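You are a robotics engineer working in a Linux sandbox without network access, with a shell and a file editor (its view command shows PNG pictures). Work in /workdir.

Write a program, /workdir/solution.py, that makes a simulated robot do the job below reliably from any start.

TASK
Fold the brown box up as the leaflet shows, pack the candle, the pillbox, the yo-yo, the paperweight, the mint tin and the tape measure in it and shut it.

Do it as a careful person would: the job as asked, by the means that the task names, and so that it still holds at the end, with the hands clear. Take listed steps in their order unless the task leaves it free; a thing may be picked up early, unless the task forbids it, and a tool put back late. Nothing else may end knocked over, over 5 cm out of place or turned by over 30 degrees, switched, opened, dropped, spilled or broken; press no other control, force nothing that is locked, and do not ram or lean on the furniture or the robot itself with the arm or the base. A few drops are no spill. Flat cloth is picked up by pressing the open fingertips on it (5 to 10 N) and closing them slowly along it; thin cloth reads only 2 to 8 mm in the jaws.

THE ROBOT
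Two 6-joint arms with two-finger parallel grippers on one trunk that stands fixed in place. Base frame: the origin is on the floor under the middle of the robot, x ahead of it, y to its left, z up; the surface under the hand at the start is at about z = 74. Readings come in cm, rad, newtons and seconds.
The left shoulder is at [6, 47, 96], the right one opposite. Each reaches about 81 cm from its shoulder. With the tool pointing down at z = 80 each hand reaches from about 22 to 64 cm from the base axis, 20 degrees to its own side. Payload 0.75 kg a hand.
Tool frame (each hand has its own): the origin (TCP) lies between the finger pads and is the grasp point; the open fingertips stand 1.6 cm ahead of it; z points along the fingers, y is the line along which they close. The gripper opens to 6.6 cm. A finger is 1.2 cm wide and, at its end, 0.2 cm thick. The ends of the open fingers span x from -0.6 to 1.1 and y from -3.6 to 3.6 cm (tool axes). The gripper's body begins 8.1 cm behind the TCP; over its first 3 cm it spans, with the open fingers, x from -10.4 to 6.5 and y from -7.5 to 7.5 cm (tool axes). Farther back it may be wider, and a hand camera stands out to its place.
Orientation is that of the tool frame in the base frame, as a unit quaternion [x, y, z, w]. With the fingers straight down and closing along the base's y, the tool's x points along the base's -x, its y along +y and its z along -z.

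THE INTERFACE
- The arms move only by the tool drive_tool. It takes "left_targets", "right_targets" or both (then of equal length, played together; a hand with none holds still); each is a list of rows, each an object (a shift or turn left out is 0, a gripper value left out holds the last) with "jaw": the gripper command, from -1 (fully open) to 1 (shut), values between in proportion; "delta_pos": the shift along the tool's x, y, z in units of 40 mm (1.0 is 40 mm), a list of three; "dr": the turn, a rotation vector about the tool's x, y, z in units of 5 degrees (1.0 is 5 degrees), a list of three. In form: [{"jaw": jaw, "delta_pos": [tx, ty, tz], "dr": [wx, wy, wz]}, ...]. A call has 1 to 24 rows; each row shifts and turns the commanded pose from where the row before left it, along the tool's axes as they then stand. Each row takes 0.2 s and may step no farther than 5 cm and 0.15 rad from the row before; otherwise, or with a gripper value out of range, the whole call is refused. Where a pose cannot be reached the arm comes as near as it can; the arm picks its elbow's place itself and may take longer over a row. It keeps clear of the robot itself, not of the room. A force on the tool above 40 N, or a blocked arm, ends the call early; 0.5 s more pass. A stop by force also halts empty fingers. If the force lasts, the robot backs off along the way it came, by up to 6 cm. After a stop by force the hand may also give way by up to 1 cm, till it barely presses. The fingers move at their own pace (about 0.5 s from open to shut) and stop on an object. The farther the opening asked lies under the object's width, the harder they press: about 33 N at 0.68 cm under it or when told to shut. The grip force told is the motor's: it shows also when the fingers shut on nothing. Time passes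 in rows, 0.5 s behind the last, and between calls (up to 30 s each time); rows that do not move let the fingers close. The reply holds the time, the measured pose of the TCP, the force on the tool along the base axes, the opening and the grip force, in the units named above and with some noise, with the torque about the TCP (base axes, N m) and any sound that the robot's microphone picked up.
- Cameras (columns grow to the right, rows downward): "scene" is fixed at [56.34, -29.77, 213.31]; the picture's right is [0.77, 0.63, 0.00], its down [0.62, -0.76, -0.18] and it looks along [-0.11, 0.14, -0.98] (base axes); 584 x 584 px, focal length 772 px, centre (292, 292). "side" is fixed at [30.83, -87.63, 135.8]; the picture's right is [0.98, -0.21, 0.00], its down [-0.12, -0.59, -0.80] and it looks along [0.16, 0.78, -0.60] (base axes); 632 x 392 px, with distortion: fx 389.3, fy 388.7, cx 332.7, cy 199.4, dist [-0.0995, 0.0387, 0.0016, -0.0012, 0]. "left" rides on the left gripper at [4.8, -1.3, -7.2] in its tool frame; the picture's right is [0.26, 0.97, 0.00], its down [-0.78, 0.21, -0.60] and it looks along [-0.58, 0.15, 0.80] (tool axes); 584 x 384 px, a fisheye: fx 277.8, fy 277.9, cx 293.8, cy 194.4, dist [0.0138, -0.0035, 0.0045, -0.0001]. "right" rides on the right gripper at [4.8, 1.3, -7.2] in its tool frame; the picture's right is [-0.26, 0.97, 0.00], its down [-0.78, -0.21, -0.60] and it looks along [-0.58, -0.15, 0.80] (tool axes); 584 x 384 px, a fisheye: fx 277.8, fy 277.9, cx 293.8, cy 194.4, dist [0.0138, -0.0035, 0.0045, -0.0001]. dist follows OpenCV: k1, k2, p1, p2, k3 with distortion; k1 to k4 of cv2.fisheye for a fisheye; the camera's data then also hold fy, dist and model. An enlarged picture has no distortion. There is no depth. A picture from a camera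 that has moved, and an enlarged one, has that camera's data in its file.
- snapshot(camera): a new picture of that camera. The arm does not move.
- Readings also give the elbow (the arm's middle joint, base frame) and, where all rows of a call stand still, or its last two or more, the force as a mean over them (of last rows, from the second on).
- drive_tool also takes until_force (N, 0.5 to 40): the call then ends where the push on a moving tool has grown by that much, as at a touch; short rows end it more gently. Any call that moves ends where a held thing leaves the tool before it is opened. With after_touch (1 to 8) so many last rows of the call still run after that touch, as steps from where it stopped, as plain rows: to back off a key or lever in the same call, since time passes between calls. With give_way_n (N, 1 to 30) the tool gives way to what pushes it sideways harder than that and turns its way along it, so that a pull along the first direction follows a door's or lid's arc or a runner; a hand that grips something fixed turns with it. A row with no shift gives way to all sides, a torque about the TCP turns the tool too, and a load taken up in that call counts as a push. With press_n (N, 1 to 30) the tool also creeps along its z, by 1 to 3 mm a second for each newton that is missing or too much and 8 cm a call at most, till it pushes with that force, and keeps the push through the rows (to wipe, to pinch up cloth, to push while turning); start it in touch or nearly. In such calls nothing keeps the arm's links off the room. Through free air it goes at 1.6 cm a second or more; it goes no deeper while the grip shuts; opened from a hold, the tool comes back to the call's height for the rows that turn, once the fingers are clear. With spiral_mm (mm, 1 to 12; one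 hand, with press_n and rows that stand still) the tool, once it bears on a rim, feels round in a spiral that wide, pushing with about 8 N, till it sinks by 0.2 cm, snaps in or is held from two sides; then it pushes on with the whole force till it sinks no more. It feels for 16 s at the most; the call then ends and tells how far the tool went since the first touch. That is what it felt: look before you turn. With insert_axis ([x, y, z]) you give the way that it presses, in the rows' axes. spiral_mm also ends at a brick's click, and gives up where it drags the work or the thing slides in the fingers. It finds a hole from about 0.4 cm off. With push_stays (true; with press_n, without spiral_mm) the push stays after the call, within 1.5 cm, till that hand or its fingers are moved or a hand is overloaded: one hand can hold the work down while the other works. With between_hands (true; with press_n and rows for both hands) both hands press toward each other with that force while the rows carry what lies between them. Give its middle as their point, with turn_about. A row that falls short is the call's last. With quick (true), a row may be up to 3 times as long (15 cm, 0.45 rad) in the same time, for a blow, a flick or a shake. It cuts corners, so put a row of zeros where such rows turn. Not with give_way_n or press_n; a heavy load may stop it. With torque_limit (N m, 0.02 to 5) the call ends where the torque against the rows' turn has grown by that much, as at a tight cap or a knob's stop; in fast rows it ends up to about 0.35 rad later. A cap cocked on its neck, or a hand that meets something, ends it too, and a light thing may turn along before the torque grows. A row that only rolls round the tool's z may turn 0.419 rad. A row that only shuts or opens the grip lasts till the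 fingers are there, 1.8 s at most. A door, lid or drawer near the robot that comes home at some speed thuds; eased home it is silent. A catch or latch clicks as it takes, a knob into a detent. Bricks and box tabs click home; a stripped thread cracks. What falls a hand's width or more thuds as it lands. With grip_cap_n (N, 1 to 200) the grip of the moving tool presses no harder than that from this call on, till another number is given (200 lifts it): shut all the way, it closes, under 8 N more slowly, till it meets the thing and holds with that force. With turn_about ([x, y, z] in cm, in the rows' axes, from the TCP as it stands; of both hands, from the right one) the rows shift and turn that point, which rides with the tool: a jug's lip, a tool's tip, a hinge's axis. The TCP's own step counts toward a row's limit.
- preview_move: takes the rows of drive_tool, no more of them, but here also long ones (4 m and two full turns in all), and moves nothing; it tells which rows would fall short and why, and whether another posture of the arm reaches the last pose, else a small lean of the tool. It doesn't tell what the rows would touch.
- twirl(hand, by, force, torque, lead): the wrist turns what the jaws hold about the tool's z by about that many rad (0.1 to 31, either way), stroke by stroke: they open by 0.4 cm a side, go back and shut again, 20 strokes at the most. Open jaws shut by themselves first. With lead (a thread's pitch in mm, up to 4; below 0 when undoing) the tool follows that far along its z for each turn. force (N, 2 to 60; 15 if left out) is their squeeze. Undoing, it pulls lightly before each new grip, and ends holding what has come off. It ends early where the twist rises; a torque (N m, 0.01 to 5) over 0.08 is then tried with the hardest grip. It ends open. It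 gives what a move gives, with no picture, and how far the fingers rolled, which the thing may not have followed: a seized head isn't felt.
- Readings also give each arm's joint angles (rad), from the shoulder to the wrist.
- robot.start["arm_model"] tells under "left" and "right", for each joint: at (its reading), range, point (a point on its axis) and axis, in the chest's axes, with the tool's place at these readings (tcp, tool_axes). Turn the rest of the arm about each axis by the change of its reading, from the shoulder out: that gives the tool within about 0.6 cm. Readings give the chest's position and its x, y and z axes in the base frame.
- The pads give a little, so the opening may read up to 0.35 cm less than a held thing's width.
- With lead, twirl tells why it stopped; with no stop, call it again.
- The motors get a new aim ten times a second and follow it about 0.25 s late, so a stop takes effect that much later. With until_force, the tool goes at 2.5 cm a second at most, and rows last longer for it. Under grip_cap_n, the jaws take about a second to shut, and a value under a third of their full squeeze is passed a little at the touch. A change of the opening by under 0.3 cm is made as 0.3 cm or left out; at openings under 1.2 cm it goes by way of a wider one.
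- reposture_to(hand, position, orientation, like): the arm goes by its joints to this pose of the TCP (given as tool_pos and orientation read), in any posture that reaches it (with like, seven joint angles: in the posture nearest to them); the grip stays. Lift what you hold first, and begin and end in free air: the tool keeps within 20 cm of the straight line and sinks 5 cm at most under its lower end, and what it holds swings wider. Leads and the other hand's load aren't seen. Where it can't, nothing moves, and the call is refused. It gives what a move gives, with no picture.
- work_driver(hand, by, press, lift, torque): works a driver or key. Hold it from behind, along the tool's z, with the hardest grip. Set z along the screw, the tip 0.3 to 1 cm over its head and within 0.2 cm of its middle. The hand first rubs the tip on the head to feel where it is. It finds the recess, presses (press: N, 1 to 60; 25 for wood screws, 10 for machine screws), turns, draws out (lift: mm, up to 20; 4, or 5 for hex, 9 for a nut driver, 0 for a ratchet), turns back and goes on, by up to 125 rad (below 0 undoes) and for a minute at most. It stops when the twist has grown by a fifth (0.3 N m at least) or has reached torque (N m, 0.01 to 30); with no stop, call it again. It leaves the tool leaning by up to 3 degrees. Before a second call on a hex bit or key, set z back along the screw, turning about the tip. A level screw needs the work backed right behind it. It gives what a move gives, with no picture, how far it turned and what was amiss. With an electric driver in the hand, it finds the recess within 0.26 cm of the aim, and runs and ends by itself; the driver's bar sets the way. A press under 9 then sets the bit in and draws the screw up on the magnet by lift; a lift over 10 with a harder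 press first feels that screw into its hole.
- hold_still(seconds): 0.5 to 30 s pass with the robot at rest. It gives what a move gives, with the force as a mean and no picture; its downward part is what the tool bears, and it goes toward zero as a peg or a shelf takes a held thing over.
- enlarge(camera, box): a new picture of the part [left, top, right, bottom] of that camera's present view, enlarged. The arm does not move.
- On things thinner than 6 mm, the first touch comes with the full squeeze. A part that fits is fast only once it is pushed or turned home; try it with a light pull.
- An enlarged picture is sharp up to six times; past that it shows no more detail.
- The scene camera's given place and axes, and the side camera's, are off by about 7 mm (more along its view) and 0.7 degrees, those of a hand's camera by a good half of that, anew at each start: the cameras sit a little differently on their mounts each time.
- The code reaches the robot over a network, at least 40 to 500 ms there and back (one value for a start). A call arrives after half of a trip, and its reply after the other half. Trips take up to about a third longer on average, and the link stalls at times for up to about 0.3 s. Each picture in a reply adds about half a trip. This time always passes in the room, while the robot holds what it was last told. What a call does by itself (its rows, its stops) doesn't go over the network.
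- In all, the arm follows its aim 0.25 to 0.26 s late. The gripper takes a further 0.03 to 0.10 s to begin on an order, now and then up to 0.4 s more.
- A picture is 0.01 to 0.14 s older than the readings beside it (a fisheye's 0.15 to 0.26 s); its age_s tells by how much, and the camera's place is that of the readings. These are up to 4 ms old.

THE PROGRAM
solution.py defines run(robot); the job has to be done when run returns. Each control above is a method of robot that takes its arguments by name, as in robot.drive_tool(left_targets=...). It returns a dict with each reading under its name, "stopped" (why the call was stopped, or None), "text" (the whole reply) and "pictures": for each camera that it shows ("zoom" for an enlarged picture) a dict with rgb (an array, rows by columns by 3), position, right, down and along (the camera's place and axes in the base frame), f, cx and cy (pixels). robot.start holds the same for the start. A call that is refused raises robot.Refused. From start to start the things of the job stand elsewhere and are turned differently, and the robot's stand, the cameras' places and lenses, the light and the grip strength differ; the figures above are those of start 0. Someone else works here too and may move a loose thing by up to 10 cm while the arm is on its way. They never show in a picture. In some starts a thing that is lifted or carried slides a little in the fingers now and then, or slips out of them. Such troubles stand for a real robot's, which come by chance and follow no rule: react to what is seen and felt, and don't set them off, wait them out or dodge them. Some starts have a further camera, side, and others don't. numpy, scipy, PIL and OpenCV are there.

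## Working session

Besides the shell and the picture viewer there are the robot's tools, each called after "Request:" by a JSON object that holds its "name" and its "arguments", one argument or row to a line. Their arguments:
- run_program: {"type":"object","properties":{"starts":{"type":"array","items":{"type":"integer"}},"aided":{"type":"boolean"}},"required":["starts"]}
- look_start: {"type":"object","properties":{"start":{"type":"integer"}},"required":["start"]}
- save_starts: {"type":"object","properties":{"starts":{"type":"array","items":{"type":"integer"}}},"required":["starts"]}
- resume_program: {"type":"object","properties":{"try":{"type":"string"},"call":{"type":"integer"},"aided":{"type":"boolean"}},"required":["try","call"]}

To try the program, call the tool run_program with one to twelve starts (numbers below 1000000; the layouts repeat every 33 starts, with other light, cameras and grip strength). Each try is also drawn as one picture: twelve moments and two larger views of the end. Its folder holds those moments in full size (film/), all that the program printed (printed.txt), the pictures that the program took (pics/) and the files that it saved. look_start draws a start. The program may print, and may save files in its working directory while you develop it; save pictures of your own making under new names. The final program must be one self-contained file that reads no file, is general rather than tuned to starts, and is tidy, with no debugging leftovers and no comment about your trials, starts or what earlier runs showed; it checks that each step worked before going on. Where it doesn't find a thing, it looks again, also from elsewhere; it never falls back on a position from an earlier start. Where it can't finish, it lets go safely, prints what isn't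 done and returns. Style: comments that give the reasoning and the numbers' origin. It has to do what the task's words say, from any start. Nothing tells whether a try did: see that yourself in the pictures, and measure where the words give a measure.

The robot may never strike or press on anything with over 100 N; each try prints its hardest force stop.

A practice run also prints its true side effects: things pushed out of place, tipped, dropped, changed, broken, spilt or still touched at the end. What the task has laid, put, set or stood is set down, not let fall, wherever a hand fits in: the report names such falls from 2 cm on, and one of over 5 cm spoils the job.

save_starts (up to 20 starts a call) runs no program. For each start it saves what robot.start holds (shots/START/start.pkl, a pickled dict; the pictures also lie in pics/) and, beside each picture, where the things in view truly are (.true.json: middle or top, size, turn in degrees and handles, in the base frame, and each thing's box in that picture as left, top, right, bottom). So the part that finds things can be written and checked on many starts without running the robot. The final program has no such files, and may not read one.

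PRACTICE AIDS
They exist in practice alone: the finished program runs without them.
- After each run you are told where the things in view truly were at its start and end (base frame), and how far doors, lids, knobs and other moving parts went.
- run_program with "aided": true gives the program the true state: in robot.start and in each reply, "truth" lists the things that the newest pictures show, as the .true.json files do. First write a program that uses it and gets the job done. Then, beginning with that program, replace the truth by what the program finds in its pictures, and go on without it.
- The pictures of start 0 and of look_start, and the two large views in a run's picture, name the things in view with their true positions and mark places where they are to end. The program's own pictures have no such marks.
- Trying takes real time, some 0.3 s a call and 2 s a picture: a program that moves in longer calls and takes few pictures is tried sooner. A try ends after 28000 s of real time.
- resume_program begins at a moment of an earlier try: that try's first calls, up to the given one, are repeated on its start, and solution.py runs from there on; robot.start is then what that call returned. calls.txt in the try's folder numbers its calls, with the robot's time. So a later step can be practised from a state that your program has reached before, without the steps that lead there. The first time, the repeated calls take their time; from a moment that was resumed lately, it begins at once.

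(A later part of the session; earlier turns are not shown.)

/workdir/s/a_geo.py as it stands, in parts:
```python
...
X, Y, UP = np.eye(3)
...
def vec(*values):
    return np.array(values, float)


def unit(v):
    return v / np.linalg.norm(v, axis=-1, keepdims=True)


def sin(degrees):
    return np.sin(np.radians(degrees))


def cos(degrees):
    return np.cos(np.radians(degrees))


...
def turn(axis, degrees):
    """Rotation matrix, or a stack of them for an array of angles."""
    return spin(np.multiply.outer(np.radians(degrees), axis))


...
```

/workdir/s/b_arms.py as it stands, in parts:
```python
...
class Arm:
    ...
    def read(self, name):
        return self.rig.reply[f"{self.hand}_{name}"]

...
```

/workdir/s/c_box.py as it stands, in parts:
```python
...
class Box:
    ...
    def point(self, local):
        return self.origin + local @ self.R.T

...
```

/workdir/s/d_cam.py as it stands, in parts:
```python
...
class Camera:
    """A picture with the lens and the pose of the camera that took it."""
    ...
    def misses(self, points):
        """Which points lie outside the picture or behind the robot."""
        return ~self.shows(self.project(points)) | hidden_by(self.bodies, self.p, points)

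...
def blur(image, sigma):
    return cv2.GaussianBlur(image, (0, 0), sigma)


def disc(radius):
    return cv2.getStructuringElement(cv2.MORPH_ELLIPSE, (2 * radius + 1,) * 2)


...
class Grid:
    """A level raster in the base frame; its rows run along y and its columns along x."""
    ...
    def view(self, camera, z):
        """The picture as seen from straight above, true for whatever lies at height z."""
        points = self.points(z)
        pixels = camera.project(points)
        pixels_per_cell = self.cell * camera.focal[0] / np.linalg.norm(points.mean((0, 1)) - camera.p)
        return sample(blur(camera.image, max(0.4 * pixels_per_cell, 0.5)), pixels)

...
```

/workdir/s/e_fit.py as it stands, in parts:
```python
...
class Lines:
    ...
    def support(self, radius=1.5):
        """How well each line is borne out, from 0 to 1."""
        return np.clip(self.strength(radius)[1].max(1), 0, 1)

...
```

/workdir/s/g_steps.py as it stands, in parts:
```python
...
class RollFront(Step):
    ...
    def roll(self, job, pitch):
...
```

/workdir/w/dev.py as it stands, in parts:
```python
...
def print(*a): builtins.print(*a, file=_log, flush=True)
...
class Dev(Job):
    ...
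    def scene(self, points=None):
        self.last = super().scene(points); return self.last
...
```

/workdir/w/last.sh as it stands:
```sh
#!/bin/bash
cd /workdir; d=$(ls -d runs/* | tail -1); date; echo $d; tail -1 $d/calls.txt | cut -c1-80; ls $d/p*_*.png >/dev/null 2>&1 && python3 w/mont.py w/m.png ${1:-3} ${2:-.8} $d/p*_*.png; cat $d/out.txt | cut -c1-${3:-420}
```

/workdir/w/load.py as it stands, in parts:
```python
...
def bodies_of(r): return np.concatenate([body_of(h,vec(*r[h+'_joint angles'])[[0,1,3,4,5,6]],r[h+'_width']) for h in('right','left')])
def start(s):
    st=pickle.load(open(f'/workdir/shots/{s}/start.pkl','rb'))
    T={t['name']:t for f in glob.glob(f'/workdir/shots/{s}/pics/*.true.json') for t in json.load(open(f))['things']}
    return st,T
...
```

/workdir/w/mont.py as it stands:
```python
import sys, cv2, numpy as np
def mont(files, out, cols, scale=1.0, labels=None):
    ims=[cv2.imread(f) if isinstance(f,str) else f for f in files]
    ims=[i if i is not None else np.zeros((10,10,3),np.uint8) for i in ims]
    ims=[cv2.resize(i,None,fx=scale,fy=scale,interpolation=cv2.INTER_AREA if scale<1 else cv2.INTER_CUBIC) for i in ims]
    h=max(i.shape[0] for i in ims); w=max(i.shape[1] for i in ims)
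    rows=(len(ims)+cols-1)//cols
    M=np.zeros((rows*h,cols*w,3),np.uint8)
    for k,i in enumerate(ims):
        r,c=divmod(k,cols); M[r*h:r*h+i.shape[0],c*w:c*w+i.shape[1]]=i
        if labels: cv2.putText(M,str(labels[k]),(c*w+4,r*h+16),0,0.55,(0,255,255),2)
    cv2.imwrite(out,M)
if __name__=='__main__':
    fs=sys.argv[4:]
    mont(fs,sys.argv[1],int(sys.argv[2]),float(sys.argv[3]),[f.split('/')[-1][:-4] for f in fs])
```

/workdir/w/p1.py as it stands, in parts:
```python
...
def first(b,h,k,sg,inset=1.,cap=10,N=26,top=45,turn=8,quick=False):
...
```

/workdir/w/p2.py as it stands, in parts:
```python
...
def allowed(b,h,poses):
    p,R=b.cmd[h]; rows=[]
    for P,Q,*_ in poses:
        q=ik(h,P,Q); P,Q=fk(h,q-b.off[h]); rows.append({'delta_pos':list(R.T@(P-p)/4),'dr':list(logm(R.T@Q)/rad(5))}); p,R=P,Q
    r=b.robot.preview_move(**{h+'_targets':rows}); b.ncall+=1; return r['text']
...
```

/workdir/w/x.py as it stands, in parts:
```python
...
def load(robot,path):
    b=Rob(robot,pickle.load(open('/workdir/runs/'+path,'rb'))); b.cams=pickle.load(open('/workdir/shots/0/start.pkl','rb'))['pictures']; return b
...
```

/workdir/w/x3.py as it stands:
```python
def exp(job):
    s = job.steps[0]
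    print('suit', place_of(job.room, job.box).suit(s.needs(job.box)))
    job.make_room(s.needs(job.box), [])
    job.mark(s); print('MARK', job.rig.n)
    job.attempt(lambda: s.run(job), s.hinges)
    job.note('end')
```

Request:
{"name": "resume_program", "arguments": {
  "try": "065_start0",
  "call": 588,
  "aided": true
}}

```text
start 0: the program ran to its end; ended at 1095 s after 46 calls; force stops 0; side effects: none; picture: runs/067_start0/film.png
truly, at the start (base frame, cm): brown box middle [41.4, -15.2, 74.1], turned -172.0 degrees; candle middle [34.2, 22.2, 76.2], turned -90.0 degrees; brown box inside top [41.5, -15.3, 74.3], turned -172.0 degrees; pillbox middle [34.2, 13.2, 75.8], turned -90.0 degrees; yo-yo middle [43.2, 22.1, 76.2], turned -90.0 degrees; paperweight middle [43.2, 13.1, 75.9], turned -90.0 degrees; mint tin middle [52.2, 22.1, 75.7], turned -90.0 degrees; tape measure middle [51.9, 13.1, 75.7], turned -90.0 degrees; blue kit board middle [43.2, 17.6, 74.4], turned -90.0 degrees; brown box right front ear middle [27.7, -5.7, 74.1], turned to -0.0 degrees (shut 90.0, open 0.0); brown box wall top middle [39.7, -1.8, 74.1], turned to -0.0 degrees (shut 90.0, open 0.0); brown box front wall middle [40.0, -4.3, 74.1], turned to -0.0 degrees (shut 90.0, open 0.0); brown box inner wall middle [39.3, 0.8, 74.1], turned to 0.0 degrees (shut 90.0, open 0.0); brown box right side middle [29.1, -16.8, 74.1], turned to 0.0 degrees (shut 90.0, open 0.0); brown box left front ear middle [52.3, -2.4, 74.1], turned to -0.0 degrees (shut 90.0, open 0.0); brown box right back ear middle [30.6, -27.6, 74.1], turned to 0.0 degrees (shut 90.0, open 0.0)
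truly, at the end (base frame, cm): brown box middle [38.1, -4.8, 74.1], turned -175.0 degrees; candle middle [34.2, 22.2, 76.2], turned -90.0 degrees; brown box inside top [38.1, -5.0, 74.3], turned -175.0 degrees; pillbox middle [34.2, 13.2, 75.8], turned -90.0 degrees; yo-yo middle [43.2, 22.1, 76.2], turned -90.0 degrees; paperweight middle [43.2, 13.1, 75.9], turned -90.0 degrees; mint tin middle [52.2, 22.1, 75.7], turned -90.0 degrees; tape measure middle [51.9, 13.1, 75.7], turned -90.0 degrees; blue kit board middle [43.2, 17.6, 74.4], turned -90.0 degrees; brown box wall top middle [37.3, 3.5, 78.7], turned to 85.5 degrees (shut 90.0, open 0.0); brown box front wall middle [37.3, 3.8, 76.4], turned to 89.4 degrees (shut 90.0, open 0.0); brown box inner wall middle [37.4, 3.1, 76.5], turned to 93.6 degrees (shut 90.0, open 0.0); brown box lid flap middle [37.4, 2.7, 76.2], turned to 86.8 degrees (shut 90.0, open 0.0); brown box left front ear middle [44.6, 4.2, 76.4], turned to 89.6 degrees (shut 90.0, open 0.0); brown box back wall middle [38.9, -13.5, 76.4], turned to 89.1 degrees (shut 90.0, open 0.0); brown box right back ear middle [31.4, -13.8, 76.4], turned to 89.5 degrees (shut 90.0, open 0.0)
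truly, parts that move: brown box right front ear turns from 90 (shut) to 0 (open) degrees: -0 at the start, -0 to -0 on the way, -0 at the end; brown box wall top turns from 90 (shut) to 0 (open) degrees: -0 at the start, -0 to 85.5 on the way, 85.5 at the end; brown box front wall turns from 90 (shut) to 0 (open) degrees: -0 at the start, -0 to 90.4 on the way, 89.4 at the end; brown box inner wall turns from 90 (shut) to 0 (open) degrees: 0 at the start, 0 to 93.7 on the way, 93.6 at the end; brown box right side turns from 90 (shut) to 0 (open) degrees: 0 at the start, 0 to 90.9 on the way, 90.8 at the end; brown box left front ear turns from 90 (shut) to 0 (open) degrees: -0 at the start, -0 to 89.8 on the way, 89.6 at the end; brown box right back ear turns from 90 (shut) to 0 (open) degrees: 0 at the start, 0 to 93.7 on the way, 89.5 at the end; brown box right lid wing turns from 90 (shut) to 0 (open) degrees: 89.7 at the start, 89.7 to 89.7 on the way, 89.7 at the end
```

```bash
cd /workdir; w/last.sh 3 .8 200
```

```text
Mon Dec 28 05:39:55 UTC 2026
runs/067_start0
634 1095.4 s enlarge
suit [3.35]
MARK 588
     over F90 T86 I94 B91 L60 K70 ffe90 fbe93 [0.3 0.1] tilt 0 err [ 0.1 -0.2  0. ] [0.1 8.2 5.1]
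     unpinned F89 T86 I94 B91 L59 K70 fbe93 nbe94 [0.1 0.3] tilt 0 err [-0.1 -0.   0.1] [-0.  15.3 10.1]
     taken F89 T86 I94 B91 L69 K70 fbe92 nbe94 [0.1 0.3] tilt 0 err [-0.3  0.2  0.1] [0.1 7.6 9.5]
     nested F89 T86 I94 B88 L74 K101 fbe92 nbe94 [ 0.1 -0.1] tilt 0 err [-0.2 -0.1  0.1] [0.3 5.9 8.6]
     in F89 T86 I94 B88 L83 K105 ffe90 fbe92 [-0.2 -0.2] tilt 0 err [-0.2 -0.2  0.1] [-0.1  6.1  6.3]
     let go F89 T86 I94 B86 L82 K90 fbe89 nbe90 [-0.6  0.9] tilt 0 err [-0.4  0.   0.1] [-0.8  7.3  7. ]
     down F89 T86 I94 B89 L93 K87 ffe90 fbe92 [-0.6  0.9] tilt 0 err [-0.4  0.   0.1] [-0.8  7.9  4. ]
     left off F89 T86 I94 B89 L93 K87 fbe92 nbe90 [-0.7  1. ] tilt 0 err [-0.4  0.1  0.2] [-0.8  7.9  7. ]
     right off F89 T86 I94 B89 L93 K87 ffe90 fbe92 [-0.7  1. ] tilt 0 err [-0.3  0.1 -0.3] [-0.8  7.8  7. ]
  look 633 t1088 [37.8 -5. ] 5 err [-0.3 -0.2  0.5] B91 L90 K66/87 fbe82 fw93 nbe81/90 nw82
     end F89 T86 I94 B89 K87 ffe90 nbe90 [0.3 0.2] tilt 0 err [-0.3  0.1 -0. ] [-6.1 29.1 18.1]
```

```bash
cd /workdir; cp -r s w/s_bak9; python3 w/mont.py w/m.png 2 1.0 $(ls runs/067_start0/pics/*_zoom.png | tail -2 | head -1) $(ls runs/067_start0/pics/*_right.png | tail -1); grep -n "def transfer" -B30 -A32 w/p3.py | cut -c1-260 | head -100
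```

```text
1-def rest4(b): return {k:v for k,v in b.angles().items() if 'front' not in k and k not in('wall top','inner wall')}
2-def lpin(b,at,F=22):
3-    h='left'; R=tool(-UP,V(-1,0,0)); p=lambda dz:easy(h,b.W(V(*at,dz+TIP),R),b.W(V(*at,dz)),1.08)
4-    b.jaw[h]=jw(3); b.jmove({h:p(9)},grip_cap_n=200); b.move({h:p(.4)},step=1.5); print('lpin',p(0)[1][:,0],b.bear(h,F))
5-def lidpt(s,be,ga,n=0):
6-    a,c=rad(be),rad(be+ga); y=-8.65-4.57*np.cos(a)-s*np.cos(c)-n*np.sin(c); z=.15+4.57*np.sin(a)+s*np.sin(c)-n*np.cos(c); return V(0,y,z)
7-def pusher(b,P,pitch):
8-    p=rad(pitch); z=V(0,np.sin(p),-np.cos(p)); R=tool(z,V(1,0,0)); return b.W(P-z*TIP-R[:,0]*.3,R)
9-def back_up(b,top=55):
10-    h='right'; fresh(b); lpin(b,(-3,3)); H=V(0,-8.65,.15); G=V(0,-29.4,1.8)
11-    def pose(be,dz=0):
12-        Q=rx(-rad(be)); z=Q@rx(-rad(5))@-UP; return b.W(H+Q@(G-H)-z*(TIP+dz),tool(z,V(0,1,0)))
13-    print('q',[ik(h,*pose(a)).round(2) for a in(0,25,top)],pose(0)[1][:,0])
14-    b.jaw[h]=jw(3); b.jmove({h:pose(0,7)}); b.move({h:pose(0)}); b.settle([h],.15,2); b.grip(h,0,grip_cap_n=12)
15-    for a in range(0,top-5,28):
16-        b.play({h:[pose(x) for x in np.linspace(a,min(a+28,top),8)[1:]]}); b.pic('scene'); t=b.truebox(); print(a+28,rest4(b),b.B(t[:3]).round(1),b.r[h+'_width'])
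17-    b.play({h:[pose(x) for x in np.linspace(top,27,7)[1:]]}); b.grip(h,3,grip_cap_n=200); b.move({h:pose(27,6)}); b.pic('scene'); print('rest',rest4(b)); b.mark('lifted')
18-    be=ang(b,'back wall'); b.jaw[h]=jw(4); E=lidpt(16.3,be,0)
19-    b.jmove({h:pusher(b,E+V(0,-5,5),55)}); b.move({h:pusher(b,E+V(0,-3,-3),60)}); b.move({h:pusher(b,E+V(0,.7,-3),60)})
20-    for a in (be+5,45,60,75,88):
21-        b.move({h:pusher(b,lidpt(13,a,0,.5),60 if a<70 else 50)},step=1.5); b.pic('scene'); print(a,rest4(b))
22-    b.pic('side',tag='b')
23-    for a in (70,50,38): b.move({h:pusher(b,lidpt(13,a,0,.5),60)})
24-    b.move({h:pusher(b,lidpt(13,38,0,.5)+V(0,-7,0),55)}); b.move({h:pusher(b,lidpt(13,38,0,.5)+V(0,-8,10),20)})
25-    b.press('left',0); up(b,'left',12); fresh(b); print('rest',rest4(b))
26-ITEMS=('candle','pillbox','yo-yo','paperweight','mint tin','tape measure')
27-def hand_at(P,c,pitch):
28-    z=rotv(c*rad(pitch))@-UP; R=tool(z,c); return P-z*TIP+UP*.6*abs(np.sin(rad(pitch))),R
29:def transfer(b,h,name,P,yaw):
30-    b.pic('scene'); t=b.truth[name]; A=V(*t['centre'][:2],t['foot_top_z'][0]+.3); sz=t['size']; a0=rad(t['yaw'])+(0 if sz[0]<=sz[1] else np.pi/2); w=min(sz[:2])
31-    rnd=sz[0]==sz[1]; best=None
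32-    for pitch in (0,8,-8,15,-15,22,-22):
33-        for a in (np.arange(12)*np.pi/6 if rnd else a0+V(0,np.pi)):
34-            for e in (yaw,yaw+np.pi):
35-                ps=[hand_at(Q+UP*dz,V(np.cos(x),np.sin(x),0),pitch) for Q,x in((A,a),(P,e)) for dz in(0,7)]
36-                if path_ok(h,ps):
37-                    c=abs(pitch)/10+sum(abs(ik(h,*p)[5]) for p in ps)/4
38-                    if best is None or c<best[0]: best=c,ps,pitch
39-    if best is None: return False
40-    a,a1,p,p1=best[1]; b.jaw[h]=-1; b.jmove({h:a1},grip_cap_n=200); b.move({h:(a[0]+UP*2.5,a[1])}); b.settle([h],.12,2); b.move({h:a}); b.grip(h,0,grip_cap_n=15); w1=b.r[h+'_width']
41-    b.move({h:a1}); b.jmove({h:p1}); b.move({h:(p[0]+UP*1.5,p[1])}); b.settle([h],.12,2); b.move({h:(p[0]-UP*.1,p[1])},step=.6); e=b.err(h); b.grip(h,min(w1+.9,6.6),grip_cap_n=200); b.move({h:p1}); b.pic('scene')
42-    print(name,h,'pitch',best[2],'w',w,w1,'err',e,'at',b.B(V(*b.truth[name]['centre'])),'want',b.B(P)); return True
43-def ear_home(b,sx,tilt=20):
44-    h='right'; z=V(0,np.sin(rad(tilt)),-np.cos(rad(tilt))); R=tool(z,V(1,0,0)); name=EAR[sx,-1]
45-    P=lambda a,y,zz,w,j=None:b.W(V(sx*(10.15-a+w/2),y,zz)-z*TIP,R)+(jw(w if j is None else j),)
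46-    b.jaw[h]=jw(4.5); b.jmove({h:P(2.6,-12,8,4.5)[:2]},grip_cap_n=200); b.move({h:P(2.6,-12,1.8,4.5)[:2]}); b.settle([h],.15,2)
47-    L=[]
48-    def note(): b.pic('scene'); L.append(f"{ang(b,name):.0f} w{b.r[h+'_width']} f{b.r[h+'_finger_force']}")
49-    b.move({h:P(2.6,-7,1.8,4.5)[:2]},step=1); note()
50-    b.play({h:[P(2.6+(.2-2.6)*k,-7+.6*k,1.8,4.5+(.4-4.5)*k) for k in np.linspace(0,1,7)[1:]]},grip_cap_n=15); b.grip(h,0); note()
51-    b.play({h:[P(2.6+(.2-2.6)*k,-7+.6*k,1.8,4.5+(.4-4.5)*k) for k in np.linspace(1,0,7)[1:]]+[P(2.6,y,1.8,4.5) for y in(-7.7,-8.4,-9,-9.5,-10,-10.5)]}); up(b,h,10); note(); print(name,L,b.B(b.truebox()[:3]))
52-def back_up(b,top=55):
53-    h='right'; H=V(0,-8.65,.15); G=V(0,-29.4,1.8)
54-    def pose(be,dz=0):
55-        Q=rx(-rad(be)); z=Q@rx(-rad(5))@-UP; return b.W(H+Q@(G-H)-z*(TIP+dz),tool(z,V(0,1,0)))
56-    b.jaw[h]=jw(3); b.jmove({h:pose(0,7)}); b.move({h:pose(0)}); b.settle([h],.15,2); b.grip(h,0,grip_cap_n=12)
57-    for a in range(0,top-5,14):
58-        b.play({h:[pose(x) for x in np.linspace(a,min(a+14,top),5)[1:]]}); b.pic('scene'); t=b.truebox(); print(a+14,rest4(b),b.B(t[:3]).round(1),b.r[h+'_width'],b.B(V(*b.truth['brown box lid']['centre'])))
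59-    b.play({h:[pose(x) for x in np.linspace(top,27,7)[1:]]}); b.grip(h,3,grip_cap_n=200); b.move({h:pose(27,6)}); b.pic('scene'); print('rest',rest4(b),b.B(V(*b.truth['brown box lid']['centre']))); b.mark('lifted')
60-def beta(b):
61-    p=b.B(V(*b.truth['brown box lid']['pivot'])-b.Rb()@b.tb); return round(deg(np.arctan2(p[2]-.15,-8.65-p[1])))
62-def lidst(b,tag):
63-    b.pic('scene'); t=b.truebox(); a=b.angles(); print(tag,'be',beta(b),{k:a.get(k) for k in('lid','lid flap','-lid wing','+lid wing','-back ear')},(b.B(t[:3])-b.tb)[:2].round(1),round(deg(t[3]-b.box[3])),'tilt',b.truth['brown box'].get('tilt'),b.r['right_w
64-def wing_up(b,sx=1,top=93):
65-    h='right'; H=V(0,-8.65,.15); G=V(9.66*sx,-13.22-9,1.7)
66-    def pose(be,dz=0):
67-        Q=rx(-rad(be)); z=rx(-rad(-25+be*.65))@-UP; return b.W(H+Q@(G-H)-z*(TIP+dz),tool(z,V(1,0,0)))
68-    print([ik(h,*pose(a)).round(2) for a in(0,30,60,top)])
69-    b.jaw[h]=jw(3); b.jmove({h:pose(0,7)}); b.move({h:pose(0)}); b.settle([h],.15,2); b.grip(h,0,grip_cap_n=10)
70-    for a in range(0,top-5,31):
71-        b.play({h:[pose(x) for x in np.linspace(a,min(a+31,top),8)[1:]]}); lidst(b,a+31)
72-    b.play({h:[pose(x) for x in np.linspace(top,42,12)[1:]]}); b.grip(h,3,grip_cap_n=200); b.move({h:pose(42,7)}); lidst(b,'rest')
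73:def transfer(b,h,name,P,yaw):
74-    b.pic('scene'); t=b.truth[name]; A=V(*t['centre'][:2],t['foot_top_z'][0]+.3); sz=t['size']; a0=rad(t['yaw'])+(0 if sz[0]<=sz[1] else np.pi/2); w=min(sz[:2])
75-    rnd=sz[0]==sz[1]; best=None
76-    for pitch in (0,8,-8,15,-15,22,-22):
77-        for a in (np.arange(12)*np.pi/6 if rnd else a0+V(0,np.pi)):
78-            for e in (yaw,yaw+np.pi):
79-                ps=[hand_at(Q+UP*dz,V(np.cos(x),np.sin(x),0),pitch) for Q,x in((A,a),(P,e)) for dz in(0,7)]
80-                if path_ok(h,ps):
81-                    c=abs(pitch)/10+sum(abs(ik(h,*p)[5]) for p in ps)/4
82-                    if best is None or c<best[0]: best=c,ps,pitch
83-    if best is None: return False
84-    a,a1,p,p1=best[1]; b.jaw[h]=-1; b.jmove({h:a1},grip_cap_n=200); b.move({h:(a[0]+UP*2.5,a[1])}); b.settle([h],.12,2); b.move({h:a}); b.grip(h,0,grip_cap_n=15); w1=b.r[h+'_width']
85-    b.move({h:a1}); b.jmove({h:p1}); b.move({h:(p[0]+UP*1.5,p[1])}); b.settle([h],.12,2); b.move({h:(p[0]-UP*.1,p[1])},step=.6); e=b.err(h); b.grip(h,min(w1+.8,6.6),grip_cap_n=200); b.move({h:p1}); b.jmove({h:PARK[h]}); b.pic('scene')
86-    print(name,h,'pitch',best[2],'w',w,w1,'err',e,'at',b.B(V(*b.truth[name]['centre'])),'want',b.B(P)); return True
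87-PARK={'left':(V(33,22,90),DOWN),'right':(V(30,-20,96),DOWN)}
88-def pusher(b,s,be,ga,n=0,d=(0,0,0),x=0):
89-    th=be+ga; p=rad(np.clip(180-th,25,55)); z=V(0,np.sin(p),-np.cos(p)); R=tool(z,V(1,0,0)); N=V(0,np.sin(rad(th)),np.cos(rad(th)))
90-    return b.W(lidpt(s,be,ga,n+.15+.48*abs(R[:,0]@N))+V(x,0,0)+d-z*TIP-R[:,0]*.28,R)
91-def shut(b):
92-    h='right'; fresh(b); be=beta(b); b.jaw[h]=jw(4); S=14
93-    b.jmove({h:pusher(b,S,be,0,1.5,(0,-7,9))},grip_cap_n=200); b.move({h:pusher(b,S,be,0,1.5,(0,-7,0))}); b.move({h:pusher(b,S,be,0,1.5)}); lidst(b,'at')
94-    key=[(be,0),(55,4),(88,10),(89,30),(89,55),(87,70),(83,79),(79,85),(79,88),(80,92),(86,92),(90,90)]
95-    for (a,c),(a1,c1) in zip(key,key[1:]):
96-        n=int(abs(a1+c1-a-c)/5)+2; b.play({h:[pusher(b,S,a+(a1-a)*k/n,c+(c1-c)*k/n) for k in range(1,n+1)]}); lidst(b,f'{a1},{c1} {b.err(h).round(1)}')
97-        if c1 in(79,88): b.zoom('side',b.W(V(0,5,5)),20,'c')
98-    for F in(15,22): print(b.bear(h,F)); lidst(b,'pressed')
99-    b.press(h,0); b.move({h:pusher(b,S,90,90,3)},step=.5); lidst(b,'off'); up(b,h,16); b.jmove(PARK); lidst(b,'end'); b.zoom('side',b.W(V(0,0,3)),20,'c')
100-def guide(b,x=-2,y=8.25,F=18,t=30):
```

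View /workdir/w/m.png

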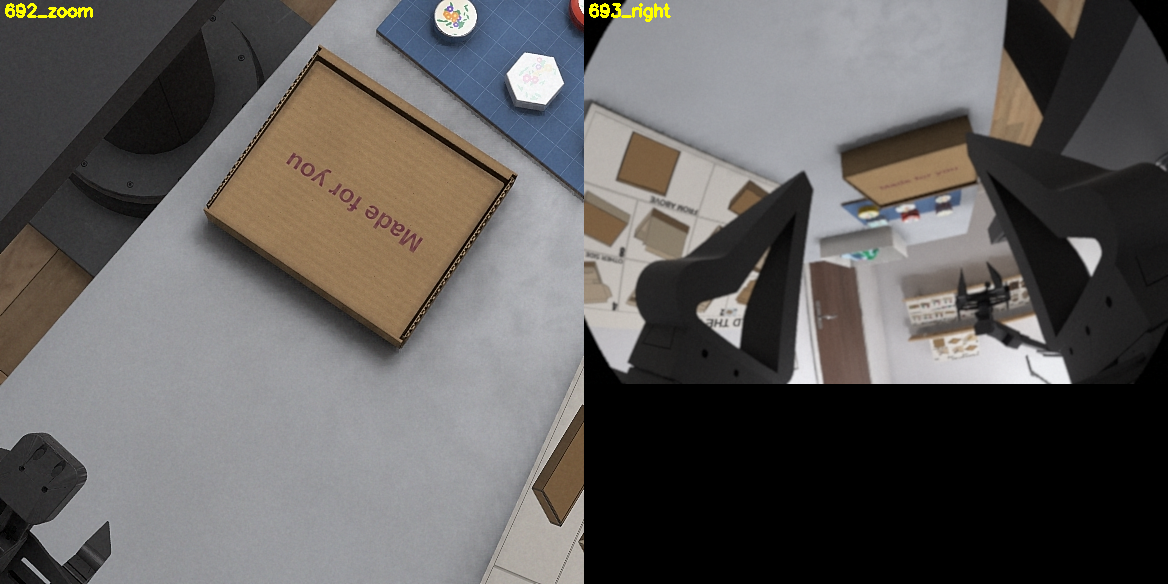

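```bash
cd /workdir; cat w/load.py; cat > w/t8.py <<'E'
exec(open('/workdir/w/load.py').read())
import json,glob,pickle
tiles=[]
for n in range(20):
    st=pickle.load(open(f'/workdir/shots/{n}/start.pkl','rb'))
    c=Camera(st['pictures']['scene'],np.zeros((0,4)))
    T=json.load(open(glob.glob(f'/workdir/shots/{n}/pics/*scene.true.json')[0]))
    T=T if isinstance(T,list) else T.get('things',T)
    T={t['name']:t for t in T}
    b=T.get('blue kit board')
    if not b: print(n,'no board',list(T)); continue
    g=Grid(vec(*b['centre'][:2])-17,vec(*b['centre'][:2])+17,0.14)
    v=g.view(c,76.5).astype(np.uint8)[::-1]
    tiles.append(v[:240,:240])
    print(n,np.round(b['centre'][:2]),round(b['yaw']),[(k[:4],*np.round(T[k]['centre'][:2]).astype(int).tolist(),round(T[k]['yaw']-b['yaw'])) for k in ('candle','pillbox','yo-yo','paperweight','mint tin','tape measure') if k in T])
while len(tiles)%5: tiles.append(tiles[0]*0)
cv2.imwrite('/workdir/w/m.png',np.vstack([np.hstack(tiles[i:i+5]) for i in range(0,len(tiles),5)])[...,::-1])
E
python3 w/t8.py | sed "s/[',]//g"
```

```text
import pickle,json,glob,sys,time,os
for f in sorted(glob.glob('/workdir/s/*.py')): exec(compile(open(f).read(),f,'exec'))
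sys.path.insert(0,'/workdir/w'); from mont import mont
np.set_printoptions(precision=2,suppress=True,linewidth=200)
def bodies_of(r): return np.concatenate([body_of(h,vec(*r[h+'_joint angles'])[[0,1,3,4,5,6]],r[h+'_width']) for h in('right','left')])
def start(s):
    st=pickle.load(open(f'/workdir/shots/{s}/start.pkl','rb'))
    T={t['name']:t for f in glob.glob(f'/workdir/shots/{s}/pics/*.true.json') for t in json.load(open(f))['things']}
    return st,T
def draw(cam,box,scale=1):
    im=cv2.resize(np.ascontiguousarray(cam.image[...,::-1]).astype(np.uint8),None,fx=scale,fy=scale); L=Lines(cam,box)
    for u,p,s in zip(L.pixels,L.polarity,L.support(1)):
        cv2.circle(im,tuple(int(k) for k in((u+.5)*scale-.5)*16),10,((0,255,0) if p else(255,255,0)) if s>.45 else ((0,0,255) if p else(255,0,255)),-1,shift=4)
    return im
def rec(f):
    d=pickle.load(open(f,'rb')); k=d['cam']; d['c']=Camera(k['raw'],k['bodies']).placed(k['p'],k['R']); d['b']=Box(*d['box']); k=d.get('slant'); d['s']=k and Camera(k['raw'],k['bodies']).placed(k['p'],k['R']); return d
0 [43. 18.] -90 [(cand 34 22 0) (pill 34 13 0) (yo-y 43 22 0) (pape 43 13 0) (mint 52 22 0) (tape 52 13 0)]
1 [43. 20.] 95 [(cand 52 17 0) (pill 52 26 0) (yo-y 43 16 0) (pape 42 25 0) (mint 34 15 0) (tape 34 24 0)]
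2 no board [brown box candle brown box inside pillbox yo-yo paperweight mint tin tape measure brown box right side brown box right front ear brown box right back ear brown box front wall brown box back wall brown box wall top brown box inner wall brown box right lid wing]
3 no board [brown box candle brown box inside pillbox yo-yo paperweight mint tin tape measure brown box front wall brown box wall top brown box inner wall brown box left front ear brown box right front ear brown box left side brown box right side brown box back wall]
4 [43. 13.] -84 [(cand 34 17 0) (pill 35 8 0) (yo-y 43 18 0) (pape 44 9 0) (mint 52 19 0) (tape 53 10 0)]
5 [43. 18.] -89 [(cand 34 22 0) (pill 34 13 0) (yo-y 43 23 0) (pape 43 14 0) (mint 52 23 0) (tape 52 14 0)]
6 [44. 19.] -98 [(cand 35 25 0) (pill 34 16 0) (yo-y 44 24 0) (pape 43 15 0) (mint 53 22 0) (tape 52 13 0)]
7 [44. 21.] -92 [(cand 35 26 0) (pill 35 17 0) (yo-y 44 26 0) (pape 44 16 0) (mint 53 25 0) (tape 52 16 0)]
8 [44. 19.] -88 [(cand 35 23 0) (pill 35 14 0) (yo-y 44 24 0) (pape 44 15 0) (mint 53 24 0) (tape 53 15 0)]
9 no board [brown box candle brown box inside pillbox yo-yo paperweight mint tin tape measure brown box right side brown box right back ear brown box right front ear brown box back wall brown box front wall brown box wall top brown box right lid wing brown box inner wall]
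10 [43. 18.] -88 [(cand 34 22 0) (pill 34 13 0) (yo-y 43 22 0) (pape 43 13 0) (mint 52 23 0) (tape 52 14 0)]
11 [44. 11.] -88 [(cand 35 15 0) (pill 35 6 0) (yo-y 44 16 0) (pape 44 6 0) (mint 53 16 0) (tape 53 7 0)]
12 [53. 10.] -81 [(cand 43 13 0) (pill 45 4 0) (yo-y 52 14 0) (pape 53 5 0) (mint 61 16 0) (tape 62 7 0)]
13 no board [brown box candle brown box inside pillbox yo-yo paperweight mint tin tape measure brown box front wall brown box wall top brown box inner wall brown box left front ear brown box left side brown box right front ear brown box right side brown box back wall]
14 [44. 24.] -90 [(cand 36 29 0) (pill 36 20 0) (yo-y 44 29 0) (pape 44 20 0) (mint 54 29 0) (tape 53 20 0)]
15 [42. 18.] -176 [(cand 46 27 0) (pill 37 27 0) (yo-y 46 18 0) (pape 38 18 0) (mint 47 9 0) (tape 38 9 0)]
16 no board [brown box candle brown box inside pillbox yo-yo paperweight mint tin tape measure brown box right side brown box right front ear brown box front wall brown box wall top brown box inner wall brown box right back ear brown box back wall brown box left side]
17 [36. 32.] 176 [(cand 41 40 0) (pill 32 41 0) (yo-y 40 32 0) (pape 32 32 0) (mint 40 22 0) (tape 31 23 0)]
18 [49.  9.] -88 [(cand 39 13 0) (pill 40 4 0) (yo-y 48 14 0) (pape 49 4 0) (mint 57 14 0) (tape 58 5 0)]
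19 [41. 16.] 172 [(cand 47 24 0) (pill 38 26 0) (yo-y 45 16 0) (pape 36 17 0) (mint 44 7 0) (tape 35 8 0)]
```

View /workdir/w/m.png

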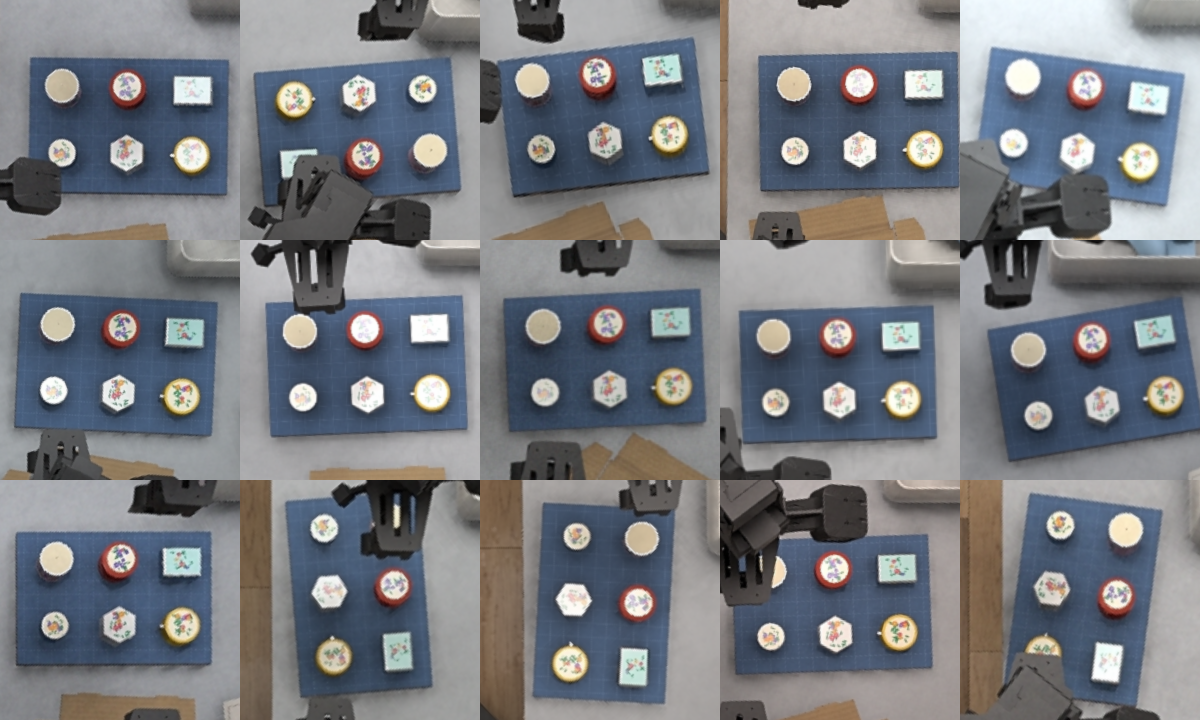

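```bash
cd /workdir; cat > w/t9.py <<'E'
exec(open('/workdir/w/load.py').read())
N=('candle','pillbox','yo-yo','paperweight','mint tin','tape measure')
for n in (2,3,9,13,16):
    st,T=start(n); print(n,[(k[:4],*np.round(T[k]['centre'][:2]).astype(int).tolist(),round(T[k]['yaw'])) for k in N])
st,T=start(0)
for k in N: print(T[k])
E
python3 w/t9.py | sed "s/[',]//g"; ls runs/043_start0/pics | tail -40 | grep png | tr '\n' ' '; grep -l zoom -r runs/065_start0/pics/*.json | head -0; python3 w/mont.py w/m.png 3 .7 runs/065_start0/d00* 2>/dev/null; ls runs/065_start0/pics/*zoom.png | tail -4
```

```text
2 [(cand 67 22 96) (pill 66 31 96) (yo-y 58 22 96) (pape 57 30 96) (mint 49 21 96) (tape 48 30 96)]
3 [(cand 52 2 140) (pill 45 8 140) (yo-y 46 -5 140) (pape 40 1 140) (mint 41 -12 140) (tape 34 -6 140)]
9 [(cand 42 27 -88) (pill 42 18 -88) (yo-y 51 27 -88) (pape 51 18 -88) (mint 60 27 -88) (tape 60 18 -88)]
13 [(cand 32 25 -98) (pill 30 16 -98) (yo-y 40 24 -98) (pape 39 15 -98) (mint 49 23 -98) (tape 48 14 -98)]
16 [(cand 58 15 83) (pill 59 24 83) (yo-y 49 16 83) (pape 50 25 83) (mint 40 17 83) (tape 41 26 83)]
{name: candle centre: [34.2 22.2 76.2] size: [4.6 4.6 2.6] yaw: -90.0 tilt: 0 foot_top_z: [74.9 77.5] box: [253 8 294 44]}
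{name: pillbox centre: [34.2 13.2 75.8] size: [3.9 3.9 1.8] yaw: -90.0 tilt: 0 foot_top_z: [74.9 76.7] box: [191 -5 227 28]}
{name: yo-yo centre: [43.2 22.1 76.2] size: [5.0 5.0 2.6] yaw: -90.0 tilt: 0 foot_top_z: [74.9 77.5] box: [235 71 276 111]}
{name: paperweight centre: [43.2 13.1 75.9] size: [5.2 4.5 2.0] yaw: -90.0 tilt: 0 foot_top_z: [74.9 76.9] box: [174 55 216 95]}
{name: mint tin centre: [52.2 22.1 75.7] size: [4.2 5.6 1.7] yaw: -90.0 tilt: 0 foot_top_z: [74.9 76.6] box: [225 125 260 169]}
{name: tape measure centre: [51.9 13.1 75.7] size: [5.0 5.5 1.7] yaw: -90.0 tilt: 0 foot_top_z: [74.9 76.6] box: [169 112 201 132]}
1099_zoom.png 850_scene.png 858_scene.png 860_scene.png 862_scene.png 866_scene.png 872_scene.png 873_scene.png 891_scene.png 892_scene.png 911_scene.png 912_scene.png 927_scene.png 928_scene.png 946_scene.png 947_scene.png 964_scene.png 965_scene.png 983_scene.png 984_scene.png runs/065_start0/pics/593_zoom.png
runs/065_start0/pics/620_zoom.png
runs/065_start0/pics/624_zoom.png
runs/065_start0/pics/644_zoom.png
```

```bash
cd /workdir; cat > s/h_pack.py <<'E'


# ------------------------------------------------------------------------------------------------- packing

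def regular(count, radius):
    """Corners of a regular polygon with a side facing along x; `radius` is that of its inscribed circle."""
    angles = (np.arange(count) + 0.5) * 360 / count
    return np.c_[cos(angles), sin(angles)] * radius / cos(180 / count)


class Kind(NamedTuple):
    """One of the things to pack. The fingers close along its x."""
    name: str
    width: float
    length: float
    height: float
    face: np.ndarray        # outline of the pale part of its top
    period: float           # turn after which that outline looks the same; 0 for a round one
    ring: Optional[tuple]   # a coloured ring round the face: the channel that is high, the low one, their log ratio
    cell: tuple             # its place on the box's floor

    @property
    def radius(self):
        return max(self.length / 2, np.linalg.norm(self.face, axis=1).max())


# The cells leave room for the opened fingers between the rows, and for wings and tuck along the walls.
KINDS = (Kind("pillbox", 3.9, 3.9, 1.8, regular(24, 1.9), 0, None, (-5.9, -3.5)),
         Kind("candle", 4.6, 4.6, 2.6, regular(24, 2.28), 0, None, (0, -3.8)),
         Kind("mint tin", 4.2, 5.6, 1.7, regular(4, 1) * (2.05, 2.75), 180, None, (5.8, -3.4)),
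         Kind("tape measure", 5.0, 6.0, 1.7, regular(24, 2.0), 0, (1, 2, 0.55), (5.8, 2.7)),
         Kind("yo-yo", 5.0, 5.0, 2.6, regular(24, 1.7), 0, (0, 1, 0.45), (-5.9, 2.7)),
         Kind("paperweight", 4.5, 5.2, 2.0, regular(6, 2.22), 60, None, (0, 2.9)))


class Thing(NamedTuple):
    kind: Kind
    foot: np.ndarray        # middle of its underside
    heading: float          # direction of its x

    def rim(self):
        """Points round the edge of its top."""
        corners = self.kind.face * self.kind.width / (2 * self.kind.face[:, 0].max())
        return self.foot + np.c_[trace(corners, 0.3)[0], np.full(len(trace(corners, 0.3)[0]), self.kind.height)] @ turn(UP, self.heading).T


def trace(corners, spacing):
    """Points along a counter-clockwise polygon, and the outward normal at each."""
    points, normals = [], []
    for a, b in zip(corners, np.roll(corners, -1, 0)):
        count = int(np.linalg.norm(b - a) / spacing) + 1
        points += [a + (b - a) * (k + 0.5) / count for k in range(count)]
        normals += [unit(vec(b[1] - a[1], a[0] - b[0]))] * count
    return np.array(points), np.array(normals)


class TopView:
    """A picture laid flat at the height of the things' tops, in which their pale faces are sought."""
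    CELL, REACH = 0.125, 30     # the templates reach so many cells from their middle

    def __init__(self, camera, low, high, z):
        self.camera, self.grid, self.z = camera, Grid(low, high, self.CELL), z
        self.log = np.log(blur(self.grid.view(camera, z), 0.7) + 8)
        # Every face is bluer than what lies round it, be that board, table, card or its own ring.
        slope = np.dstack(np.gradient(self.log[..., 2], self.CELL)[::-1])
        self.slope = slope / (cv2.dilate(np.linalg.norm(slope, axis=-1), disc(2)) + 0.25)[..., None]

    def correlate(self, image, points, weights):
        """At every cell the weighted mean of the image at these points round it."""
        kernel = np.zeros((2 * self.REACH + 1,) * 2, np.float32)
        cells = np.round(points / self.CELL).astype(int) + self.REACH
        np.add.at(kernel, (cells[:, 1], cells[:, 0]), weights / len(points))
        return cv2.filter2D(np.ascontiguousarray(image, np.float32), -1, kernel, borderType=cv2.BORDER_CONSTANT)

    def match(self, kind):
        """For every cell how well the kind's outline fits there, up to 1, and at which heading it does."""
        headings = np.arange(0, kind.period or 1, 5)
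        scores = []
        for heading in headings:
            points, normals = (k @ turn(UP, heading)[:2, :2].T for k in trace(kind.face, 0.05))
            scores.append(-sum(self.correlate(self.slope[..., k], points, normals[:, k]) for k in (0, 1)))
        score = np.max(scores, 0)
        if kind.ring:
            high, low, ratio = kind.ring
            coloured = np.clip((self.log[..., high] - self.log[..., low] - ratio) / 0.2, 0, 1)
            between = trace(regular(24, (kind.face.max() + kind.width / 2) / 2), 0.05)[0]
            score = score * np.clip(2 * self.correlate(coloured, between, np.ones(len(between))), 0, 1)
        return score, headings[np.argmax(scores, 0)]

    def find(self, kinds, allowed, support):
        """The things that show, by name; `support` gives the height of the surface under a point."""
        matches = {kind.name: self.match(kind) for kind in kinds}
        free, found, kinds = allowed.copy(), {}, list(kinds)
        while kinds:
            # A ring's colour is the surest sign, so those things are given their places first.
            kind = max(kinds, key=lambda k: (matches[k.name][0] * free).max() + bool(k.ring))
            kinds = [other for other in kinds if other is not kind]
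            score, heading = matches[kind.name]
            cell = np.unravel_index((score * free).argmax(), free.shape)
            self.scores = {**getattr(self, "scores", {}), kind.name: (score * free).max()}
            if score[cell] * free[cell] > 0.42:
                seen = vec(*self.grid.xy[cell], self.z)
                free &= np.linalg.norm(self.grid.xy - seen[:2], axis=-1) > 3.2
                sight, foot = seen - self.camera.p, support(seen)
                middle = self.camera.p + sight * (foot + kind.height - self.camera.p[2]) / sight[2]
                found[kind.name] = Thing(kind, vec(*middle[:2], foot), heading[cell])
        return found
E
cat > w/t9.py <<'E'
exec(open('/workdir/w/load.py').read())
for n in range(20):
    st,T=start(n); c=Camera(st['pictures']['scene'],bodies_of(st))
    P=np.array([T[k.name]['centre'] for k in KINDS]); t0=time.time()
    v=TopView(c,P.min(0)[:2]-14,P.max(0)[:2]+14,77)
    F=v.find(KINDS,np.ones(v.grid.xy.shape[:2],bool),lambda p:74.9)
    E={k:(f.foot-T[k]['centre'])[:2] for k,f in F.items()}; m=np.median(list(E.values()),0)
    print(n,' '.join(f"{k.name[:4]} {v.scores[k.name]:.2f}"+('h' if c.misses(vec(*T[k.name]['centre'])[None])[0] else ' ')+(f" {np.linalg.norm(E[k.name]-m):4.1f}" if k.name in F else ' ----')+(f" {(F[k.name].heading-T[k.name]['yaw']+k.period/2)%k.period-k.period/2:3.0f}" if k.period and k.name in F else '') for k in KINDS),round(time.time()-t0,1))
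E
python3 w/t9.py
```

```text
0 pill 0.80   0.2 cand 0.77  20.4 mint 0.70   0.1   0 tape 0.16  ---- yo-y 0.31  ---- pape 0.81   0.2 -30 0.5
1 pill 0.78   0.2 cand 0.72  20.3 mint 0.47h  0.1   0 tape 0.29  ---- yo-y 0.35h ---- pape 0.77   0.1 -30 0.7
2 pill 0.75   0.1 cand 0.70  20.1 mint 0.70   0.3  -1 tape 0.27  ---- yo-y 0.36  ---- pape 0.75   0.1  29 0.7
3 pill 0.77   0.2 cand 0.73  20.1 mint 0.57   0.1   0 tape 0.32  ---- yo-y 0.34  ---- pape 0.77   0.1 -30 0.8
4 pill 0.77   0.1 cand 0.65  20.4 mint 0.55   0.2  -1 tape 0.30  ---- yo-y 0.32  ---- pape 0.78   0.1  29 0.7
5 pill 0.85   0.2 cand 0.76  20.2 mint 0.66   0.1  -1 tape 0.22  ---- yo-y 0.36  ---- pape 0.82   0.1  29 0.5
6 pill 0.77h  0.0 cand 0.66  20.1 mint 0.69   0.1  -2 tape 0.14  ---- yo-y 0.35  ---- pape 0.72   0.1 -27 0.8
7 pill 0.79   0.0 cand 0.73  19.9 mint 0.67   0.1   2 tape 0.19  ---- yo-y 0.29  ---- pape 0.78   0.1  27 0.8
8 pill 0.83   0.2 cand 0.81  20.1 mint 0.62   0.1  -2 tape 0.02  ---- yo-y 0.38  ---- pape 0.83   0.1  28 0.8
9 pill 0.66h 10.9 cand 0.65  16.2 mint 0.65   4.5  -2 tape 0.30  ---- yo-y 0.36  ---- pape 0.75   4.5  28 0.8
10 pill 0.79   0.1 cand 0.73  19.9 mint 0.70   0.1  -2 tape 0.13  ---- yo-y 0.31  ---- pape 0.75   0.1  28 0.8
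11 pill 0.83   0.1 cand 0.76  20.0 mint 0.62   0.1  -2 tape 0.14  ---- yo-y 0.36  ---- pape 0.83   0.2  28 0.8
12 pill 0.80   0.1 cand 0.71  20.0 mint 0.69   0.0   1 tape 0.22  ---- yo-y 0.38  ---- pape 0.79   0.0 -29 0.8
13 pill 0.79   0.3 cand 0.69  20.0 mint 0.73   0.2  -2 tape 0.15  ---- yo-y 0.35  ---- pape 0.72   0.2  28 0.8
14 pill 0.83   0.0 cand 0.67  19.6 mint 0.71   0.3   0 tape 0.21  ---- yo-y 0.32  ---- pape 0.79   0.1 -30 0.5
15 pill 0.77   0.0 cand 0.74h 20.4 mint 0.63   0.0   1 tape 0.08  ---- yo-y 0.35  ---- pape 0.82   0.1 -29 0.8
16 pill 0.77   0.0 cand 0.77  20.1 mint 0.58   0.2   2 tape 0.23  ---- yo-y 0.35  ---- pape 0.79   0.0 -28 0.8
17 pill 0.81   0.1 cand 0.74  20.1 mint 0.55   0.3   4 tape 0.00  ---- yo-y 0.37  ---- pape 0.82   0.1  29 0.8
18 pill 0.85   0.0 cand 0.71h 19.9 mint 0.62   0.0  -2 tape 0.12  ---- yo-y 0.33h ---- pape 0.79   0.1  28 0.7
19 pill 0.75   0.0 cand 0.58   0.1 mint 0.64h  0.2   3 tape 0.00h ---- yo-y 0.33  ---- pape 0.76   0.0 -27 0.8
```

```bash
cd /workdir; cat > w/t10.py <<'E'
exec(open('/workdir/w/load.py').read())
tiles=[]
for n in (5,8,10,11,14):
    st,T=start(n); c=Camera(st['pictures']['scene'],bodies_of(st)); row=[]; out=[]
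    P=np.array([T[k.name]['centre'] for k in KINDS])
    v=TopView(c,P.min(0)[:2]-14,P.max(0)[:2]+14,77); F=v.find([KINDS[5]],np.ones(v.grid.xy.shape[:2],bool),lambda p:74.9); m=F['paperweight'].foot-P[5]
    for k,p in zip(KINDS,P):
        q=p+m; v=TopView(c,q[:2]-4,q[:2]+4,74.9+k.height)
        row.append(cv2.resize((np.exp(v.log)-8).astype(np.uint8)[:64,:64],None,fx=3,fy=3,interpolation=cv2.INTER_CUBIC))
        if not k.period:
            s=[(v.match(k._replace(face=regular(24,r),ring=None))[0].max(),r) for r in np.arange(1.4,2.6,.05)]; out.append(f'{k.name[:4]} {max(s)[0]:.2f} r{max(s)[1]:.2f}')
    print(out); tiles.append(np.hstack(row))
cv2.imwrite('/workdir/w/m.png',np.vstack(tiles[:3])[...,::-1])
E
python3 w/t10.py
```

```text
['pill 0.84 r1.95', 'cand 0.79 r2.40', 'tape 0.77 r2.30', 'yo-y 0.83 r2.00']
['pill 0.87 r1.95', 'cand 0.80 r2.40', 'tape 0.81 r2.30', 'yo-y 0.86 r2.00']
['pill 0.84 r1.95', 'cand 0.81 r2.45', 'tape 0.74 r2.35', 'yo-y 0.83 r2.00']
['pill 0.83 r1.90', 'cand 0.83 r2.40', 'tape 0.76 r2.30', 'yo-y 0.84 r1.95']
['pill 0.83 r1.90', 'cand 0.75 r2.35', 'tape 0.75 r2.40', 'yo-y 0.81 r1.95']
```

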